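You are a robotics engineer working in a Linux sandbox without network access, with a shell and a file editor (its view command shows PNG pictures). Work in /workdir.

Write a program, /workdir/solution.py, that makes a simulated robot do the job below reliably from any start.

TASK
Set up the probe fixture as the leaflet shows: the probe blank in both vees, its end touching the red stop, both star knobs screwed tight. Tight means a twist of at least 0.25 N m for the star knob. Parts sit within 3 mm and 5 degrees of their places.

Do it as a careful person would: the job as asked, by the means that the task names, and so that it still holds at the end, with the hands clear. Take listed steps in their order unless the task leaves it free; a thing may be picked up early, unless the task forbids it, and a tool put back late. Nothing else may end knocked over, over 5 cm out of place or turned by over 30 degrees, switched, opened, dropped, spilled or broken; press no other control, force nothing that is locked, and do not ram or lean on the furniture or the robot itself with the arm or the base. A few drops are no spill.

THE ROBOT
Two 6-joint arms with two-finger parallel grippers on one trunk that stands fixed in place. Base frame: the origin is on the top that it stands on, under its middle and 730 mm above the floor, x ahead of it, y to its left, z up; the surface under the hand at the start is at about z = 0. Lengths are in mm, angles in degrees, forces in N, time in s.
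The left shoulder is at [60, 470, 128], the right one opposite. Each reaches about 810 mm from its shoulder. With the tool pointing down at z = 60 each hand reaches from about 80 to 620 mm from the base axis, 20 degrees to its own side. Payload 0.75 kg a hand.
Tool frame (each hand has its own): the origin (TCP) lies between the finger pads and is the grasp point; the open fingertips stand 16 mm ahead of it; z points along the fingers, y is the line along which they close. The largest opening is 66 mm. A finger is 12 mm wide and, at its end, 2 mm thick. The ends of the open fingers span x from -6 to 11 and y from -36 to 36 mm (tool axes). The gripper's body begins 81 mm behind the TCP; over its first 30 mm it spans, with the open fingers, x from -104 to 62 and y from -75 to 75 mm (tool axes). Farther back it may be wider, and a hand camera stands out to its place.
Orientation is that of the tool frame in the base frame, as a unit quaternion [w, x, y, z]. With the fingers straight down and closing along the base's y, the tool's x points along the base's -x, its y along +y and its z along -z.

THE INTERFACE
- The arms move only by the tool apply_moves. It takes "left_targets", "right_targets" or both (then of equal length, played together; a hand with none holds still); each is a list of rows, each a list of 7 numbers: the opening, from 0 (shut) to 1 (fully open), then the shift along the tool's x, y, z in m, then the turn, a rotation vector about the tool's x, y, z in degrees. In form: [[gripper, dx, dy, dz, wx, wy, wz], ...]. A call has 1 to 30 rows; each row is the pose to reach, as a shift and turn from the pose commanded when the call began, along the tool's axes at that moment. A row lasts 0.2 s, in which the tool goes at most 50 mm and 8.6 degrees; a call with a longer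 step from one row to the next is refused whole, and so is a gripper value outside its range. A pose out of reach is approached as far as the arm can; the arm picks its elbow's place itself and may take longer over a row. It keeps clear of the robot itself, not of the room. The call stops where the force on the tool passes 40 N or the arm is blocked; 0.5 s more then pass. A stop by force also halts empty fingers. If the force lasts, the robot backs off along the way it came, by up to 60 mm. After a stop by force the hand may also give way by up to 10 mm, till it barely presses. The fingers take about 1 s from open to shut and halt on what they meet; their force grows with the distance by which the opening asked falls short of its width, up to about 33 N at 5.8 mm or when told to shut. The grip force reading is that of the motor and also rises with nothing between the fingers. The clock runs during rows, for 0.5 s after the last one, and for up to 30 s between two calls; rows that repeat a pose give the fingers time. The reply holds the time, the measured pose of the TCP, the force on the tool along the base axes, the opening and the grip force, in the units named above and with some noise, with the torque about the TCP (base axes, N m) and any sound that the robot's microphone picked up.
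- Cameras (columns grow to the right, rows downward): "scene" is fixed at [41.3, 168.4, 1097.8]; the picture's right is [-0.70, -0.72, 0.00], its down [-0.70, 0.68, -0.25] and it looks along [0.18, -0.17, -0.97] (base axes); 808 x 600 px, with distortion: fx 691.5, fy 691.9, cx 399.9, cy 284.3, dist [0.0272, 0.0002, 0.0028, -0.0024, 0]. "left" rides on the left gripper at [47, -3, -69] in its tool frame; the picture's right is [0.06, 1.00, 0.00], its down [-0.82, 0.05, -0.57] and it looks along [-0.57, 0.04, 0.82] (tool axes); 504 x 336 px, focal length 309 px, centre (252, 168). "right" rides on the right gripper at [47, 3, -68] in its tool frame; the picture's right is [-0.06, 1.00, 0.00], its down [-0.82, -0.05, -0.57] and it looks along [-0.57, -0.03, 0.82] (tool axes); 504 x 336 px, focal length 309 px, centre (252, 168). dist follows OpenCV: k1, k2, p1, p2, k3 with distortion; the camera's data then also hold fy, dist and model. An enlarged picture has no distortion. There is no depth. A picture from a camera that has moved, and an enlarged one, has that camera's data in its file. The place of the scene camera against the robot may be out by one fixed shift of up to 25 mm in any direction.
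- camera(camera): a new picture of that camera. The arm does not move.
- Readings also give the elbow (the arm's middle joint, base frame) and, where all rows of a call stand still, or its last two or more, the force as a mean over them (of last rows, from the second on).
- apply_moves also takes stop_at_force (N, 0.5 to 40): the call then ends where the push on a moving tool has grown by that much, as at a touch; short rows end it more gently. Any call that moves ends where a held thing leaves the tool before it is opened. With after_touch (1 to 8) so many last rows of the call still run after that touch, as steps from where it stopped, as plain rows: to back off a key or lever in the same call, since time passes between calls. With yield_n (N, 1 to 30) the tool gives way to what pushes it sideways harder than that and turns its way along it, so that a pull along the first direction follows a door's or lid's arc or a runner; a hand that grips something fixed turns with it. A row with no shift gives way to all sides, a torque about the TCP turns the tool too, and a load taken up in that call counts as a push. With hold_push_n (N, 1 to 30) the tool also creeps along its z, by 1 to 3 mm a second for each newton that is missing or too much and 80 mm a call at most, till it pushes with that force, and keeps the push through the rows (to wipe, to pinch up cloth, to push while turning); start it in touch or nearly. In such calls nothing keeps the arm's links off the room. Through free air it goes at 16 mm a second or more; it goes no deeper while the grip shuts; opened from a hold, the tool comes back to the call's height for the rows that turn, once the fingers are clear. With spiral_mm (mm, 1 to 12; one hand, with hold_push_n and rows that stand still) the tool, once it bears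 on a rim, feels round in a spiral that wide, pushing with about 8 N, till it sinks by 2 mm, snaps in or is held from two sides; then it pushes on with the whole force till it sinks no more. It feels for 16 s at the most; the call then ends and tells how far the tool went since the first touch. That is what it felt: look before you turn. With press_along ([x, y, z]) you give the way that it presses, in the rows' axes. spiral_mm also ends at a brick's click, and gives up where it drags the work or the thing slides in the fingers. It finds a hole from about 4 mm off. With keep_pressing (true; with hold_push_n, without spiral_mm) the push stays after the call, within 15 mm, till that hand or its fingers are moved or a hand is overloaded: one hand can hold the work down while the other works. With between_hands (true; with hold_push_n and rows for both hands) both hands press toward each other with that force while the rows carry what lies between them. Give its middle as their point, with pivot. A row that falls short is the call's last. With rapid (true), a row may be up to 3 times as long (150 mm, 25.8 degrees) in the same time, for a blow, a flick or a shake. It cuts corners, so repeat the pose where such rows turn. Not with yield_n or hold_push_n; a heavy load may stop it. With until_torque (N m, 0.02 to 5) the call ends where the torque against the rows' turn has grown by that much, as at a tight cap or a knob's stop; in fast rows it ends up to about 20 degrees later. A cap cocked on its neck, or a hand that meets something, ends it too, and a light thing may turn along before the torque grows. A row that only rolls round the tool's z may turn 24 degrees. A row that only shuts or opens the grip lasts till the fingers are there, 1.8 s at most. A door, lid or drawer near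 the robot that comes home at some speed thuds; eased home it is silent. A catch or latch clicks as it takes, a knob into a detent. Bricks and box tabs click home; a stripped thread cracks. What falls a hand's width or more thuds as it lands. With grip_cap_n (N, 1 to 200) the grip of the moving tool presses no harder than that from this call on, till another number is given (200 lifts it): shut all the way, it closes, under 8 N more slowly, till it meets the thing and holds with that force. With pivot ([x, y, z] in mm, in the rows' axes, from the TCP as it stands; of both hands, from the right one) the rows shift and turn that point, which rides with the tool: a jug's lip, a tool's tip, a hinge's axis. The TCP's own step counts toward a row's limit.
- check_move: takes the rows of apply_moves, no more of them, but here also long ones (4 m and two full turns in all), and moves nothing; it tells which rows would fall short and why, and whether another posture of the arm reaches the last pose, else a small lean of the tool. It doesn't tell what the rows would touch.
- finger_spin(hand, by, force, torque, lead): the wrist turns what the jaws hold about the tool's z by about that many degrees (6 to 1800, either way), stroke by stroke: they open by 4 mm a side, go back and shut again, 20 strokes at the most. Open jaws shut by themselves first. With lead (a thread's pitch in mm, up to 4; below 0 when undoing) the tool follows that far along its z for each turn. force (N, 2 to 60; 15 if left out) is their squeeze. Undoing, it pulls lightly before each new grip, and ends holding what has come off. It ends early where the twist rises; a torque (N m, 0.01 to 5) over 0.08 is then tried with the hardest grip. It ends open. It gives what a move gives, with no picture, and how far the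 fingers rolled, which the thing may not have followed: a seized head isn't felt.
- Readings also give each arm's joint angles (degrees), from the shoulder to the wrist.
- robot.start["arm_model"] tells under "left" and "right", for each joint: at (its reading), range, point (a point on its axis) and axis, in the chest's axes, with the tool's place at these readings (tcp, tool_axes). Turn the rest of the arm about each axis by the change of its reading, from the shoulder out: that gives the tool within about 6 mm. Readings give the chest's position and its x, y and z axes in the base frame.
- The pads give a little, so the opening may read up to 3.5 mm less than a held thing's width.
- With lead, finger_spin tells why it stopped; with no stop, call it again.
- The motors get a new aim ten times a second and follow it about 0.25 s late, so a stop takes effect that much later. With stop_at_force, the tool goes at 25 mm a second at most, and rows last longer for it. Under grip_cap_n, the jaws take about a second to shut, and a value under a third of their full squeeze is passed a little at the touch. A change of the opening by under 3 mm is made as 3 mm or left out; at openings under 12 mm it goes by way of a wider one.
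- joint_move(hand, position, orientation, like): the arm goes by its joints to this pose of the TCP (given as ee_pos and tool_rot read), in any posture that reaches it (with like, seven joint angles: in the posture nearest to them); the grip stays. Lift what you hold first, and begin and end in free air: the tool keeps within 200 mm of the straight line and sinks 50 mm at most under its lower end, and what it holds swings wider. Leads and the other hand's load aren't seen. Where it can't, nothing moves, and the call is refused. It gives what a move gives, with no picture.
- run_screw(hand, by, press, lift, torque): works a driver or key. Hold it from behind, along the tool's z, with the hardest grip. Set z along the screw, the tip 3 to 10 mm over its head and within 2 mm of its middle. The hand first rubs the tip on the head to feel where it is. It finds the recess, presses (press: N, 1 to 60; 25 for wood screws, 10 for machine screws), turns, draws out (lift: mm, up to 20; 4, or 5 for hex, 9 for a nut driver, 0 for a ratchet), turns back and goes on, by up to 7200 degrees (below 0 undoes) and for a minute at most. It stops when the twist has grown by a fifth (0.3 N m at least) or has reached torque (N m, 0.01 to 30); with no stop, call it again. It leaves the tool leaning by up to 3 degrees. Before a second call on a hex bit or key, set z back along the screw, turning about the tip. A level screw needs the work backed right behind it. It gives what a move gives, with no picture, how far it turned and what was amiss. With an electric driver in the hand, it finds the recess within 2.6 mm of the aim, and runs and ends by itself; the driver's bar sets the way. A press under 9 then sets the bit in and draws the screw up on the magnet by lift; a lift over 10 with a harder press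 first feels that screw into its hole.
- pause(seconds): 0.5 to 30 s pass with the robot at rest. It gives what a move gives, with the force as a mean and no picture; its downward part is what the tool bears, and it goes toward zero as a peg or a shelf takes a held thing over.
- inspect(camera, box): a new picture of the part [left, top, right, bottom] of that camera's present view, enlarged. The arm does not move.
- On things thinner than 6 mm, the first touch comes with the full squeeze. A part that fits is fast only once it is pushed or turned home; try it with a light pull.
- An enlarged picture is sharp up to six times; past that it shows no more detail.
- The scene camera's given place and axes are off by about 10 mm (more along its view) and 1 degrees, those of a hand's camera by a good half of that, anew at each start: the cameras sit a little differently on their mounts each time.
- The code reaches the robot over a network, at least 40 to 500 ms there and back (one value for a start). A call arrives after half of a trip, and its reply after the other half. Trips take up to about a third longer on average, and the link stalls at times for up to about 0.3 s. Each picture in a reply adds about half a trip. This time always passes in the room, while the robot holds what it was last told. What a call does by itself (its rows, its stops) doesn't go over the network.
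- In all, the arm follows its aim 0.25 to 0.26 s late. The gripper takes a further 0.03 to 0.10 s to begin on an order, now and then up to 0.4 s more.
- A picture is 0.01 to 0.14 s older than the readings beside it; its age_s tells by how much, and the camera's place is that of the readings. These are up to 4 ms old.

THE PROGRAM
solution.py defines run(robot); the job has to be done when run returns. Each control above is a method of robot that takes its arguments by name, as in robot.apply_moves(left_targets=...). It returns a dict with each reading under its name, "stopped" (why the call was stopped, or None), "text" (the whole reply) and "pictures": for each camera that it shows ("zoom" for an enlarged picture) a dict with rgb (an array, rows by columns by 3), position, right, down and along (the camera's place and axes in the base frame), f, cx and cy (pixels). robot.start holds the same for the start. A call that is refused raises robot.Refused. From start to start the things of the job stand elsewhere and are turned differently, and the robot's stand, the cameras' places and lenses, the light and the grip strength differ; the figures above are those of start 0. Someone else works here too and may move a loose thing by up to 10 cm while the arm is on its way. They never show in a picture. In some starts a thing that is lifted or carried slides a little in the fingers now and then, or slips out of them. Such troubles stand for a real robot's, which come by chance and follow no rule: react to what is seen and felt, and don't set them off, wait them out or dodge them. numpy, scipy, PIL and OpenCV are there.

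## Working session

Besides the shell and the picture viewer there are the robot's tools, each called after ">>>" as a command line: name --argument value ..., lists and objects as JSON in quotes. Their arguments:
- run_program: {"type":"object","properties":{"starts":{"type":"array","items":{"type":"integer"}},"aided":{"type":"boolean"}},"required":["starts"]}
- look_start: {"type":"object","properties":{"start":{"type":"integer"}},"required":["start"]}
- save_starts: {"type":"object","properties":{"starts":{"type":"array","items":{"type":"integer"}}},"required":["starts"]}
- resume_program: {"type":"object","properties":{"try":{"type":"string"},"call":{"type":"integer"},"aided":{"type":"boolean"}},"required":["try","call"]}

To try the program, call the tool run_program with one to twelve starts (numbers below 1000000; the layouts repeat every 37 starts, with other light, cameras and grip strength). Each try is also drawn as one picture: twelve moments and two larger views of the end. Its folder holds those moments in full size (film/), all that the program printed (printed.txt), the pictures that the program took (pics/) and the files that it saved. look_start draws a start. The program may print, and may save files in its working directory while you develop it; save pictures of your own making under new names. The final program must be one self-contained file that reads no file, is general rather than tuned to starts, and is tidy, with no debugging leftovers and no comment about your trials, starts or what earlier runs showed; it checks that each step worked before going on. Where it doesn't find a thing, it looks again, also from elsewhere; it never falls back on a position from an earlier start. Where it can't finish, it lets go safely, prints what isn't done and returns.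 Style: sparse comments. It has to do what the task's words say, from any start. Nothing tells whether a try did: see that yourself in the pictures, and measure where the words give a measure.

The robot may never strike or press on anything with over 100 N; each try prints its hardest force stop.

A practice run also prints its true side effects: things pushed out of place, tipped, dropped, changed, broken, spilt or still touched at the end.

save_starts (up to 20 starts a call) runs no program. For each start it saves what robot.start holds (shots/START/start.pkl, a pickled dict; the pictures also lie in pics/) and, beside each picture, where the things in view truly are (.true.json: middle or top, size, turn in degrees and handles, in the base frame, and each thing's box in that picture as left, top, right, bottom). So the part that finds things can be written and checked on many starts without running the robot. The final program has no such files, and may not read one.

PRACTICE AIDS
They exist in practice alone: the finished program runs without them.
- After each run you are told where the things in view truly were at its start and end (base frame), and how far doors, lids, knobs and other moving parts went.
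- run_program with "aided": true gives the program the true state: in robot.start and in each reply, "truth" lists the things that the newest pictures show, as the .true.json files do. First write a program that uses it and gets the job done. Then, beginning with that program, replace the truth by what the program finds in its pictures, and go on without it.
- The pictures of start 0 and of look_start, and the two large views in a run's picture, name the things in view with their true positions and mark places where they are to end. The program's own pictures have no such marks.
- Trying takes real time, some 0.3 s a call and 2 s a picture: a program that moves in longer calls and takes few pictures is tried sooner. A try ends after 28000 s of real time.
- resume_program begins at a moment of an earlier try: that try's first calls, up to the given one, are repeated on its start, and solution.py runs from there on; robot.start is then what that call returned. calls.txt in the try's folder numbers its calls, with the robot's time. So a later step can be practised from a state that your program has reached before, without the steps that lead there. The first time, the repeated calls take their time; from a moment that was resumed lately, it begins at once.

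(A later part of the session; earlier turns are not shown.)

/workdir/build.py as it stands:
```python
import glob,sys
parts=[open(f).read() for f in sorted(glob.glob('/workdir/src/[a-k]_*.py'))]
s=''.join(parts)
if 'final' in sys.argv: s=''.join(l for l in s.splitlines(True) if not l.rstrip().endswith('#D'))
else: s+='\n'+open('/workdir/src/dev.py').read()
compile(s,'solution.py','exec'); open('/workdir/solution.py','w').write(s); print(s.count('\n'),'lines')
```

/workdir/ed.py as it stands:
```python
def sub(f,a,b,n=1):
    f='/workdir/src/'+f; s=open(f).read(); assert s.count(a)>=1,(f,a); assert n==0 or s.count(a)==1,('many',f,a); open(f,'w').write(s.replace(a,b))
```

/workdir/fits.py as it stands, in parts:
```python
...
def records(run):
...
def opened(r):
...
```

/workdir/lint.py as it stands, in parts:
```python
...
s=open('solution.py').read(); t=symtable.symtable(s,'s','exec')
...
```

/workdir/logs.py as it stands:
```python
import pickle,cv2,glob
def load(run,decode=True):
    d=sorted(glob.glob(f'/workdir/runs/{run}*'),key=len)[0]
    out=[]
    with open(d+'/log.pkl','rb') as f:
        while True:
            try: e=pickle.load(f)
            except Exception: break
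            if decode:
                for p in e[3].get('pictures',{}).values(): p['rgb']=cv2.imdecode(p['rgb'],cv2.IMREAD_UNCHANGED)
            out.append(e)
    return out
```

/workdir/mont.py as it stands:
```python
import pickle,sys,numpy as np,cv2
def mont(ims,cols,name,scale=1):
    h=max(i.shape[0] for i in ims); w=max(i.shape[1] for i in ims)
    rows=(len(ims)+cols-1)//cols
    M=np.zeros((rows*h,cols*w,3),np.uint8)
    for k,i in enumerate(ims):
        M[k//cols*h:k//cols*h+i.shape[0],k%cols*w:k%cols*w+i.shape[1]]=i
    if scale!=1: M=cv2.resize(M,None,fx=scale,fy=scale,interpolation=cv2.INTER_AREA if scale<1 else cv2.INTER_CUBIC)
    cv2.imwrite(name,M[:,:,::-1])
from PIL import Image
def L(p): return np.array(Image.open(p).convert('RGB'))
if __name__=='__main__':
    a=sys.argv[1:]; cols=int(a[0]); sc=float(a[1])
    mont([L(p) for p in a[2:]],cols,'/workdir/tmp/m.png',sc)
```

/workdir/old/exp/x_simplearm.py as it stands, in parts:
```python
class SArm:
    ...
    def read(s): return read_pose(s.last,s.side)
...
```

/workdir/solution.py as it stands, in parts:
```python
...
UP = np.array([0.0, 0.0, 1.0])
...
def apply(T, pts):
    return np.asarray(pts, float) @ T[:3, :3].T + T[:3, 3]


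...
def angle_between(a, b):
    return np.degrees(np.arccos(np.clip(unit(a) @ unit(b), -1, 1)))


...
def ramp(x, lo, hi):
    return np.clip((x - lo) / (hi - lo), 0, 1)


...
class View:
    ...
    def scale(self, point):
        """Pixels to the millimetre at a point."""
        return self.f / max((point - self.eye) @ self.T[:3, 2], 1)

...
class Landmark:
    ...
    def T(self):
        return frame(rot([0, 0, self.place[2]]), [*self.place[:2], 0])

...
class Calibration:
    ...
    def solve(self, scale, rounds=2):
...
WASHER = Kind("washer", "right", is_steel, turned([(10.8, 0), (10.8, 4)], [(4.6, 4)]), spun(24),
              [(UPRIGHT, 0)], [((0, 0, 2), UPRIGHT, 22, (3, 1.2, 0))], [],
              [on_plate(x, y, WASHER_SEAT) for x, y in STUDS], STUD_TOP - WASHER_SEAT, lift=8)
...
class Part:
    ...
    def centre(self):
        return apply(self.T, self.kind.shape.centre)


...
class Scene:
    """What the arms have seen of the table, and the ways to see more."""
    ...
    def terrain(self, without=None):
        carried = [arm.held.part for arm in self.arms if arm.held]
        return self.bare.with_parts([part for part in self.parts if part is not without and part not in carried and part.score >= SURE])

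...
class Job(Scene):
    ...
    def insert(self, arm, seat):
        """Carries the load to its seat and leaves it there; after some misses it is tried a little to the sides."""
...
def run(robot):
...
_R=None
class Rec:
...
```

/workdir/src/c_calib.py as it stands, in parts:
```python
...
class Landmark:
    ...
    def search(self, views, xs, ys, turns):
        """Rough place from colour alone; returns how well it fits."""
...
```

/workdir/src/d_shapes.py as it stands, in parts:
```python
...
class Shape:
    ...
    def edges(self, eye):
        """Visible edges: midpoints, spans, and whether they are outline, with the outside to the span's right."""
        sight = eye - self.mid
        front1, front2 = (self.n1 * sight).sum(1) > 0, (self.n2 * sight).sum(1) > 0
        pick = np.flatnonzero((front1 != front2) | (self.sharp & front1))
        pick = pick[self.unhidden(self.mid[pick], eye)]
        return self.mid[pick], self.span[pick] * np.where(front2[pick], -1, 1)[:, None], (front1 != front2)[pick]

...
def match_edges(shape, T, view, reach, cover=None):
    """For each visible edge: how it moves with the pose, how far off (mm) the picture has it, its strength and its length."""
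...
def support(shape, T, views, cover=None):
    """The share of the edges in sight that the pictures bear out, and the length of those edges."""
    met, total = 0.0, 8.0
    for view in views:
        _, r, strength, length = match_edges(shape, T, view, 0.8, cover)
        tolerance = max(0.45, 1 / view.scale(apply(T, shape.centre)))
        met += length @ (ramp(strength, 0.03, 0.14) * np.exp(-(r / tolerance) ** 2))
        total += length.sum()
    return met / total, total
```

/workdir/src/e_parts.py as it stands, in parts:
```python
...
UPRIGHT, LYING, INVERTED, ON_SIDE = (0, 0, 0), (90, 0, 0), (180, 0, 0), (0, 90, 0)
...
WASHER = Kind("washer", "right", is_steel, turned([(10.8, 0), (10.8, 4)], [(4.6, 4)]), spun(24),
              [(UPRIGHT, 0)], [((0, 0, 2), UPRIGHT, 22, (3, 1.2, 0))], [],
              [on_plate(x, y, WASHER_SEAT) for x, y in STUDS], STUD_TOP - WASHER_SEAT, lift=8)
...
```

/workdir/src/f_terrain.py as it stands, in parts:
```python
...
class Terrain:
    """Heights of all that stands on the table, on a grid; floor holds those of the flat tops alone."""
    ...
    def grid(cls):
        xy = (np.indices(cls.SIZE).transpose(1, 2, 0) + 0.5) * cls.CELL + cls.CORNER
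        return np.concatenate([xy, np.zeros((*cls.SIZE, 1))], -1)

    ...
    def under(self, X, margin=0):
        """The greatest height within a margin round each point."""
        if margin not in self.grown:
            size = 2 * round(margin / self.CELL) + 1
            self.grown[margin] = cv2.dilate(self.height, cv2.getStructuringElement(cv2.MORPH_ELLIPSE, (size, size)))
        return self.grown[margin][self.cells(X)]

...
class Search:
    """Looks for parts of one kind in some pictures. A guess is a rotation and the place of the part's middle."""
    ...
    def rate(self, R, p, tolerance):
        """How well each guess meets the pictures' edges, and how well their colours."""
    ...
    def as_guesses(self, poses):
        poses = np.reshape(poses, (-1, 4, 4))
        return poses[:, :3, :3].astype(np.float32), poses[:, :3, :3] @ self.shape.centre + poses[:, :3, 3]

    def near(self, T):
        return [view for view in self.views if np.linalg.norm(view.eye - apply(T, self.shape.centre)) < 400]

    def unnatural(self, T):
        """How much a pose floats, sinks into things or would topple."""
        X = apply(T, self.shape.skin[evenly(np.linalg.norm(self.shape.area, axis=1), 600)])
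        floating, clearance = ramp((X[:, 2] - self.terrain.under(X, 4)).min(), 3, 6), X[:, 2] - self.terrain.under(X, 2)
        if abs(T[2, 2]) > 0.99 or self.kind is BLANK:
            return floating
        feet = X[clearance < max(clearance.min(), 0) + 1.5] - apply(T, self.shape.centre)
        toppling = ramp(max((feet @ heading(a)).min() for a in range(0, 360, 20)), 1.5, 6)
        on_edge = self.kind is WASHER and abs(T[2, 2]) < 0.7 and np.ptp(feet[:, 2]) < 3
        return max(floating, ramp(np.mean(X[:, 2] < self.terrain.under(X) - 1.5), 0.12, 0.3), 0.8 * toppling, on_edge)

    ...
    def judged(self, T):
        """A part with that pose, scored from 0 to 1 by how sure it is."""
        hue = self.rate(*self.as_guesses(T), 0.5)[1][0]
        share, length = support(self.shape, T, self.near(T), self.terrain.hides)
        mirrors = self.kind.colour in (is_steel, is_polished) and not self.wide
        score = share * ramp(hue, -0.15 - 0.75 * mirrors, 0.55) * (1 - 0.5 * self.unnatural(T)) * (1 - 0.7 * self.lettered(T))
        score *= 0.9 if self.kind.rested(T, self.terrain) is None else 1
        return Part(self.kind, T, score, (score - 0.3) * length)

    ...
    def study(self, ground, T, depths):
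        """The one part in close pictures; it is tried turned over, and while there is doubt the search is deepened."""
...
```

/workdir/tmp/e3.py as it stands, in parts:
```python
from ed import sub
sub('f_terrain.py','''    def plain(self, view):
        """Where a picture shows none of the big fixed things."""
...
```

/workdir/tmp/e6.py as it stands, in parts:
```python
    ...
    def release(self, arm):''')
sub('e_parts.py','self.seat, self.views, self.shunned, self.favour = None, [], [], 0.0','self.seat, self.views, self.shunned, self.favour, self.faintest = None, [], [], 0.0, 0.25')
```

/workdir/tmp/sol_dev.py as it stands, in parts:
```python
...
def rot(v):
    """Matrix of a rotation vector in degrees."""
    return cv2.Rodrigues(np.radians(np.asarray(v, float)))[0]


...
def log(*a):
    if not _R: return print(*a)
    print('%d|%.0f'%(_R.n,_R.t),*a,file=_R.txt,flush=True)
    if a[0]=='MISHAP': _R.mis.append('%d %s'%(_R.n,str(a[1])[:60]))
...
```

```bash
cd /workdir && python - <<'EOF'
from ed import sub
sub('d_shapes.py','''    """The share of the edges in sight that the pictures bear out, and the length of those edges."""
    met, total = 0.0, 8.0
    for view in views:
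        _, r, strength, length = match_edges(shape, T, view, 0.8, cover)
        tolerance = max(0.45, 1 / view.scale(apply(T, shape.centre)))
        met += length @ (ramp(strength, 0.03, 0.14) * np.exp(-(r / tolerance) ** 2))
        total += length.sum()
    return met / total, total
''','''    """The share of the edges in sight that the pictures bear out, their length, and the share of those that face the worst way."""
    met, total, held, needed = 0.0, 8.0, np.zeros((3, 3)), np.zeros((3, 3))
    for view in views:
        J, r, strength, length = match_edges(shape, T, view, 0.8, cover)
        tolerance, facing = max(0.45, 1 / view.scale(apply(T, shape.centre))), J[:, 3:]
        found = length * ramp(strength, 0.03, 0.14) * np.exp(-(r / tolerance) ** 2)
        met, total = met + found.sum(), total + length.sum()
        held, needed = held + facing.T * found @ facing, needed + facing.T * length @ facing
    share = met / total
    return share, total, np.linalg.eigvals(np.linalg.solve(needed + np.eye(3), held + share * np.eye(3))).real.min()
''')
sub('f_terrain.py','''        on_edge = self.kind is WASHER and abs(T[2, 2]) < 0.7 and np.ptp(feet[:, 2]) < 3
        return max(floating, ramp(np.mean(X[:, 2] < self.terrain.under(X) - 1.5), 0.12, 0.3), 0.8 * toppling, on_edge)''','''        return max(floating, ramp(np.mean(X[:, 2] < self.terrain.under(X) - 1.5), 0.12, 0.3), 0.8 * toppling)''')
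sub('f_terrain.py','''        """A part with that pose, scored from 0 to 1 by how sure it is."""
        hue = self.rate(*self.as_guesses(T), 0.5)[1][0]
        share, length = support(self.shape, T, self.near(T), self.terrain.hides)
''','''        """A part with that pose, scored from 0 to 1 by how sure it is. Any ruled line passes for part of a washer."""
        hue = self.rate(*self.as_guesses(T), 0.5)[1][0]
        share, length, worst = support(self.shape, T, self.near(T), self.terrain.hides)
        share = min(share, 1.3 * worst) if self.kind is WASHER else share
''')
EOF
python build.py && python lint.py | grep -v "unused local"
cat > tmp/spw.py <<'EOF'
import sys,os,pickle,glob,ast
sys.path.insert(0,'/workdir')
from logs import load
RUN=sys.argv[1]; CALL=int(sys.argv[2])
d=sorted(glob.glob(f'/workdir/runs/{RUN}*'),key=len)[0]
L=[e for e in load(RUN,False) if not e[1].startswith('note')]
os.makedirs('/workdir/tmp/rp'+RUN,exist_ok=True); os.chdir('/workdir/tmp/rp'+RUN)
exec(open(d+'/solution.py').read())
NEW=ast.parse(open('/workdir/solution.py').read())
OLD=dict(support=support,Search=Search)
for node in NEW.body:
    if getattr(node,'name','') in OLD: exec(compile(ast.Module([node],[]),'new','exec'))
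NEWF=dict(support=support,Search=Search); globals().update(OLD)
def dec(r):
    r=dict(r); r['pictures']={c:dict(p,rgb=cv2.imdecode(p['rgb'],-1)) for c,p in r['pictures'].items()}; return r
class Fake:
    class Refused(Exception): pass
    def __init__(s): s.start=dec(L[0][3]); s.i=0
    def __getattr__(s,name):
        def call(**kw):
            if s.i+1>=len(L) or _R.n>CALL: sys.exit()
            if L[s.i+1][0]!=_R.n: raise s.Refused('replayed refusal')
            s.i+=1; assert L[s.i][1]==name,(s.i,name,L[s.i][1]); return dec(L[s.i][3])
        return call
note=note_fit=lambda *a,**k:None
Rec.put=lambda s,name,kw,r: None
_sp=Scene.spot; _log=log
def spot(s,kind,views,ground,count):
    global log
    if kind is WASHER:
        keep=list(s.parts)
        for tag,F in (('NEW',NEWF),('OLD',OLD)):
            globals().update(F); s.parts=list(keep); _sp(s,kind,views,ground,count)
            print(RUN,_R.n,tag,'; '.join('%s t%.0f %.2f'%(p.centre.round(),angle_between(p.T[:3,2],UP),p.score) for p in s.parts if p not in keep),flush=True)
    else: _sp(s,kind,views,ground,count)
Scene.spot=spot
run(Fake())
EOF
export OMP_NUM_THREADS=1; grep -c "spot washer" runs/02[012]_start*/log.txt | awk -F: '$2>2'; (timeout 570 python tmp/spw.py 022_start90 1030 > tmp/a.txt 2>&1 &) ; for r in 022_start73:629 021_start58:115 021_start66:115 020_start8:115 022_start85:115 ; do timeout 300 python tmp/spw.py ${r%:*} ${r#*:}; done; cat tmp/a.txt
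```

```text
2302 lines
never read: ['__getattr__', 'better', 'call', 'cover', 'marks', 'shifts']
runs/020_start12/log.txt:3
runs/020_start17/log.txt:135
runs/020_start24/log.txt:6
runs/021_start41/log.txt:3
runs/021_start62/log.txt:3
runs/022_start65/log.txt:4
runs/022_start73/log.txt:8
runs/022_start79/log.txt:3
runs/022_start85/log.txt:3
runs/022_start90/log.txt:66
022_start73 113 NEW [ 280. -405.   19.] t0 0.77; [ 280. -366.   19.] t0 0.71; [ 282. -407.   26.] t56 0.28
022_start73 113 OLD [ 280. -405.   19.] t0 0.77; [ 280. -366.   19.] t0 0.71; [ 282. -407.   26.] t56 0.16
022_start73 628 NEW [ 407. -166.    2.] t0 0.73; [ 491. -202.   36.] t23 0.34; [ 410. -165.   10.] t55 0.25
022_start73 628 OLD [ 407. -166.    2.] t0 0.73; [ 491. -202.   36.] t23 0.34; [366.   9.  27.] t35 0.18
021_start58 113 NEW [ 283. -402.   19.] t0 0.79; [ 282. -362.   19.] t0 0.73
021_start58 113 OLD [ 283. -402.   19.] t0 0.79; [ 282. -362.   19.] t0 0.73
021_start66 113 NEW [ 277. -365.   19.] t0 0.76; [ 281. -325.   19.] t0 0.73
021_start66 113 OLD [ 277. -365.   19.] t0 0.76; [ 281. -325.   19.] t0 0.73
020_start8 108 NEW [ 233. -356.   19.] t0 0.72; [ 234. -317.   19.] t0 0.69
020_start8 108 OLD [ 233. -356.   19.] t0 0.72; [ 234. -317.   19.] t0 0.69
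022_start85 113 NEW [ 239. -424.   19.] t0 0.73; [ 237. -464.   19.] t0 0.67; [ 244. -461.   25.] t57 0.22
022_start85 113 OLD [ 239. -424.   19.] t0 0.73; [ 237. -464.   19.] t0 0.67; [ 244. -461.   25.] t57 0.23
022_start90 113 NEW [ 279. -458.   19.] t0 0.77; [ 279. -418.   19.] t0 0.75; [ 286. -415.   21.] t75 0.25
022_start90 113 OLD [ 279. -458.   19.] t0 0.77; [ 279. -418.   19.] t0 0.75; [ 286. -415.   21.] t75 0.32
022_start90 823 NEW [441. -77.  49.] t29 0.23; [432.  24.  46.] t0 0.20; [554. -62.  46.] t36 0.17
022_start90 823 OLD [ 534. -110.    7.] t48 0.25; [441. -77.  49.] t29 0.24; [391.  15.  58.] t11 0.24
022_start90 853 NEW [ 572. -143.   91.] t68 0.21; [ 573. -162.   94.] t31 0.20; [ 575. -139.  100.] t32 0.19
022_start90 853 OLD [609. -71. 164.] t0 0.24; [ 580. -139.  111.] t68 0.23; [ 581. -132.  114.] t65 0.22
022_start90 914 NEW [ 234. -363.   15.] t49 0.30; [ 235. -378.   16.] t51 0.26; [ 234. -347.   16.] t52 0.26
022_start90 914 OLD [ 234. -363.   15.] t49 0.30; [ 234. -347.   16.] t52 0.28; [ 537. -184.   25.] t77 0.26
022_start90 971 NEW [256. 424.   9.] t83 0.51; [256. 461.   9.] t70 0.41; [266. 462.  11.] t66 0.40
022_start90 971 OLD [ 97. 377.   2.] t0 0.30; [257. 424.  10.] t96 0.26; [261. 465.   3.] t10 0.26
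022_start90 1029 NEW [ 280. -457.   21.] t50 0.28; [ 236. -350.   17.] t61 0.24; [ 236. -327.   18.] t60 0.23
022_start90 1029 OLD [ 280. -457.   21.] t50 0.28; [ 236. -350.   17.] t61 0.26; [ 427. -125.   39.] t80 0.23
```

```bash
cd /workdir && python - <<'EOF'
from ed import sub
sub('e_parts.py','''[(UPRIGHT, 0)], [((0, 0, 2), UPRIGHT, 22, (3, 1.2, 0))], [],''','''[(UPRIGHT, 0), (LYING, 20)], [((0, 0, 2), UPRIGHT, 22, (3, 1.2, 0))], [],''')
s=open('tmp/spw.py').read()
s=s.replace("globals().update(F); s.parts","WASHER.rests=[rot(UPRIGHT)]+[rot(LYING)]*(tag=='NEW'); globals().update(F); s.parts")
open('tmp/spw.py','w').write(s)
EOF
python build.py; export OMP_NUM_THREADS=1; (timeout 570 python tmp/spw.py 022_start90 1030 > tmp/a.txt 2>&1 &) ; for r in 022_start73:629 021_start58:115 021_start66:115 020_start8:115 022_start85:115 022_start65:115 020_start24:115; do timeout 300 python tmp/spw.py ${r%:*} ${r#*:}; done; cat tmp/a.txt
```

```text
2302 lines
022_start73 113 NEW [ 280. -405.   19.] t0 0.77; [ 280. -366.   19.] t0 0.71
022_start73 113 OLD [ 280. -405.   19.] t0 0.77; [ 280. -366.   19.] t0 0.71; [ 282. -407.   26.] t56 0.16
022_start73 628 NEW [ 407. -166.    2.] t0 0.74; [ 485. -199.   31.] t90 0.41; [ 404. -161.   11.] t90 0.24
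022_start73 628 OLD [ 407. -166.    2.] t0 0.73; [ 491. -202.   36.] t23 0.34; [366.   9.  27.] t35 0.18
021_start58 113 NEW [ 283. -402.   19.] t0 0.79; [ 282. -362.   19.] t0 0.72
021_start58 113 OLD [ 283. -402.   19.] t0 0.79; [ 282. -362.   19.] t0 0.73
021_start66 113 NEW [ 277. -365.   19.] t0 0.76; [ 281. -325.   19.] t0 0.74; [ 285. -362.   18.] t66 0.21
021_start66 113 OLD [ 277. -365.   19.] t0 0.76; [ 281. -325.   19.] t0 0.73
020_start8 108 NEW [ 233. -356.   19.] t0 0.72; [ 234. -317.   19.] t0 0.69
020_start8 108 OLD [ 233. -356.   19.] t0 0.72; [ 234. -317.   19.] t0 0.69
022_start85 113 NEW [ 239. -424.   19.] t0 0.73; [ 237. -464.   19.] t0 0.66; [ 244. -423.   28.] t90 0.31; [ 244. -460.   25.] t66 0.26
022_start85 113 OLD [ 239. -424.   19.] t0 0.73; [ 237. -464.   19.] t0 0.67; [ 244. -461.   25.] t57 0.23
Still running in the background as job /tmp/bash_jobs.1000/f13f598bf564 (pid 11873).
```

```bash
tail -n +11 /tmp/bash_jobs.1000/f13f598bf564/stdout; cat /workdir/tmp/a.txt
```

```text
020_start8 108 OLD [ 233. -356.   19.] t0 0.72; [ 234. -317.   19.] t0 0.69
022_start85 113 NEW [ 239. -424.   19.] t0 0.73; [ 237. -464.   19.] t0 0.66; [ 244. -423.   28.] t90 0.31; [ 244. -460.   25.] t66 0.26
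022_start85 113 OLD [ 239. -424.   19.] t0 0.73; [ 237. -464.   19.] t0 0.67; [ 244. -461.   25.] t57 0.23
022_start65 113 NEW [ 239. -416.   19.] t0 0.80; [ 239. -456.   19.] t0 0.79; [ 238. -452.   27.] t64 0.32; [ 242. -410.   25.] t61 0.26
022_start65 113 OLD [ 239. -416.   19.] t0 0.79; [ 239. -456.   19.] t0 0.78; [ 241. -458.   11.] t0 0.39; [ 238. -452.   27.] t65 0.16
020_start24 108 NEW [ 289. -455.   18.] t0 0.76; [ 289. -415.   19.] t0 0.75
020_start24 108 OLD [ 289. -455.   18.] t0 0.76; [ 289. -415.   19.] t0 0.74
022_start90 113 NEW [ 279. -458.   19.] t0 0.78; [ 280. -418.   19.] t0 0.76; [ 284. -456.   27.] t100 0.33
022_start90 113 OLD [ 279. -458.   19.] t0 0.77; [ 279. -418.   19.] t0 0.75; [ 286. -415.   21.] t75 0.32
022_start90 823 NEW [ 427. -124.   33.] t90 0.41; [553. -62.  47.] t39 0.15
022_start90 823 OLD [ 534. -110.    7.] t48 0.25; [441. -77.  49.] t29 0.24; [391.  15.  58.] t11 0.24
022_start90 853 NEW [ 572. -163.   98.] t46 0.22; [548. -66.  42.] t90 0.19; [588. -43. 118.] t75 0.18
022_start90 853 OLD [609. -71. 164.] t0 0.24; [ 580. -139.  111.] t68 0.23; [ 581. -132.  114.] t65 0.22
022_start90 914 NEW [ 427. -124.   32.] t90 0.46
022_start90 914 OLD [ 234. -363.   15.] t49 0.30; [ 234. -347.   16.] t52 0.28; [ 537. -184.   25.] t77 0.26
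022_start90 971 NEW [257. 459.  10.] t78 0.52; [259. 423.  11.] t90 0.41; [265. 458.  11.] t90 0.35
022_start90 971 OLD [ 97. 377.   2.] t0 0.30; [257. 424.  10.] t96 0.26; [261. 465.   3.] t10 0.26
022_start90 1029 NEW [ 427. -124.   33.] t90 0.48
022_start90 1029 OLD [ 280. -457.   21.] t50 0.28; [ 236. -350.   17.] t61 0.26; [ 427. -125.   39.] t80 0.23
022_start90 113 NEW [ 279. -458.   19.] t0 0.78; [ 280. -418.   19.] t0 0.76; [ 284. -456.   27.] t100 0.33
022_start90 113 OLD [ 279. -458.   19.] t0 0.77; [ 279. -418.   19.] t0 0.75; [ 286. -415.   21.] t75 0.32
022_start90 823 NEW [ 427. -124.   33.] t90 0.41; [553. -62.  47.] t39 0.15
022_start90 823 OLD [ 534. -110.    7.] t48 0.25; [441. -77.  49.] t29 0.24; [391.  15.  58.] t11 0.24
022_start90 853 NEW [ 572. -163.   98.] t46 0.22; [548. -66.  42.] t90 0.19; [588. -43. 118.] t75 0.18
022_start90 853 OLD [609. -71. 164.] t0 0.24; [ 580. -139.  111.] t68 0.23; [ 581. -132.  114.] t65 0.22
022_start90 914 NEW [ 427. -124.   32.] t90 0.46
022_start90 914 OLD [ 234. -363.   15.] t49 0.30; [ 234. -347.   16.] t52 0.28; [ 537. -184.   25.] t77 0.26
022_start90 971 NEW [257. 459.  10.] t78 0.52; [259. 423.  11.] t90 0.41; [265. 458.  11.] t90 0.35
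022_start90 971 OLD [ 97. 377.   2.] t0 0.30; [257. 424.  10.] t96 0.26; [261. 465.   3.] t10 0.26
022_start90 1029 NEW [ 427. -124.   33.] t90 0.48
022_start90 1029 OLD [ 280. -457.   21.] t50 0.28; [ 236. -350.   17.] t61 0.26; [ 427. -125.   39.] t80 0.23
```

```bash
cd /workdir && cat > tmp/wd3.py <<'EOF'
import sys,re,glob,pickle,os
sys.path.insert(0,'/workdir'); os.chdir('/workdir')
from fits import *
G=Terrain.grid()
for run in sys.argv[1:]:
    d='runs/'+run
    lines={int(l.split('|')[0]):l for l in open(d+'/log.txt') if ' examine ' in l and 'examine first' not in l}
    o=[]
    for r in records(run):
        if r['where']!='examine' or r['kind']!='washer': continue
        m=re.search(r'tilt (\d+) score (\S+) T(\d+)',lines[r['n']])
        kind,views,t=opened(r); c=apply(r['prior'],kind.shape.centre)
        b=Search(kind,views,t).study(G[np.linalg.norm((G-c)[...,:2],axis=-1)<16],r['prior'],(4000,12000))
        o.append('%d T%s %s>%.2f t%.0f'%(r['n'],m[3],m[2],b.score,angle_between(b.T[:3,2],UP)))
    print(run,'; '.join(o),flush=True)
EOF
export OMP_NUM_THREADS=1; timeout 550 python tmp/wd3.py 020_start17 021_start37 021_start54 > tmp/a.txt & timeout 550 python tmp/wd3.py 022_start90 022_start73 018_start31 021_start38 022_start65 022_start84 022_start88 022_start71; wait; cat tmp/a.txt
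```

```text
022_start90 762 T4 0.78>0.76 t0; 793 T4 0.75>0.76 t0; 813 T34 0.33>0.34 t102; 830 T5 0.19>0.14 t135; 836 T130 0.69>0.55 t90; 843 T114 0.36>0.08 t90; 859 T61 0.33>0.30 t91; 865 T241 0.27>0.03 t89; 871 T83 0.07>0.26 t97; 877 T171 0.40>0.41 t90; 883 T176 0.18>0.38 t90; 921 T57 0.35>0.39 t94; 927 T74 0.33>0.34 t0; 933 T124 0.31>0.25 t96; 979 T546 0.20>0.19 t0; 985 T523 0.29>0.34 t120; 991 T559 0.23>0.44 t98; 1035 T7 0.20>0.10 t96; 1042 T94 0.42>0.39 t115; 1048 T1 0.62>0.64 t90; 1055 T1 0.62>0.64 t90
022_start73 598 T4 0.77>0.76 t1; 618 T71 0.00>0.00 t135; 632 T2 0.60>0.60 t0; 663 T4 0.71>0.71 t1
018_start31 660 T1 0.60>0.60 t0; 691 T1 0.64>0.63 t0
021_start38 637 T2 0.72>0.72 t0; 660 T1 0.68>0.68 t0; 695 T1 0.76>0.76 t0; 721 T0 0.69>0.68 t0
022_start65 633 T1 0.78>0.78 t0; 664 T1 0.73>0.73 t0
022_start84 630 T1 0.77>0.77 t0; 660 T1 0.75>0.76 t0
022_start88 724 T2 0.75>0.75 t0; 757 T1 0.71>0.71 t0
022_start71 687 T3 0.70>0.71 t0; 718 T2 0.67>0.67 t0
020_start17 708 T16 0.71>0.71 t0; 745 T8 0.30>0.27 t90; 760 T16 0.74>0.74 t0; 806 T9 0.28>0.62 t70; 820 T0 0.80>0.80 t0; 855 T292 0.46>0.23 t51; 862 T68 0.29>0.24 t90; 869 T69 0.24>0.25 t80; 875 T70 0.13>0.37 t121; 881 T48 0.21>0.29 t119; 888 T304 0.45>0.32 t134; 895 T294 0.48>0.18 t83; 903 T299 0.37>0.14 t84; 919 T322 0.33>0.32 t121; 925 T299 0.37>0.20 t136; 931 T270 0.26>0.21 t96; 937 T294 0.41>0.24 t134; 954 T315 0.36>0.32 t96; 961 T299 0.32>0.23 t96; 995 T319 0.37>0.18 t58; 1012 T316 0.49>0.16 t75; 1019 T327 0.44>0.18 t47; 1026 T302 0.49>0.11 t46; 1033 T305 0.50>0.14 t81; 1040 T306 0.46>0.21 t70; 1047 T300 0.45>0.31 t100; 1054 T313 0.38>0.23 t135; 1070 T315 0.48>0.23 t98; 1077 T317 0.34>0.29 t56; 1083 T312 0.38>0.33 t142; 1089 T316 0.43>0.24 t133; 1096 T324 0.31>0.24 t124; 1113 T324 0.44>0.31 t132; 1120 T325 0.34>0.24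 t85; 1126 T326 0.47>0.34 t133; 1133 T327 0.36>0.29 t60; 1150 T324 0.46>0.17 t132; 1157 T321 0.23>0.26 t44; 1163 T288 0.34>0.28 t100; 1169 T324 0.32>0.27 t46; 1186 T323 0.41>0.28 t132; 1192 T298 0.51>0.37 t133; 1199 T289 0.30>0.25 t131; 1205 T302 0.40>0.30 t132; 1221 T319 0.47>0.33 t133
021_start37 718 T4 0.71>0.72 t0; 751 T4 0.67>0.68 t0
021_start54 621 T1 0.76>0.77 t0; 647 T1 0.71>0.71 t0; 683 T2 0.74>0.74 t0
```

```bash
cd /workdir && python build.py && python lint.py | grep -v "unused local"; cp -r src old/src_run023
```

```text
2302 lines
never read: ['__getattr__', 'better', 'call', 'cover', 'marks', 'shifts']
```

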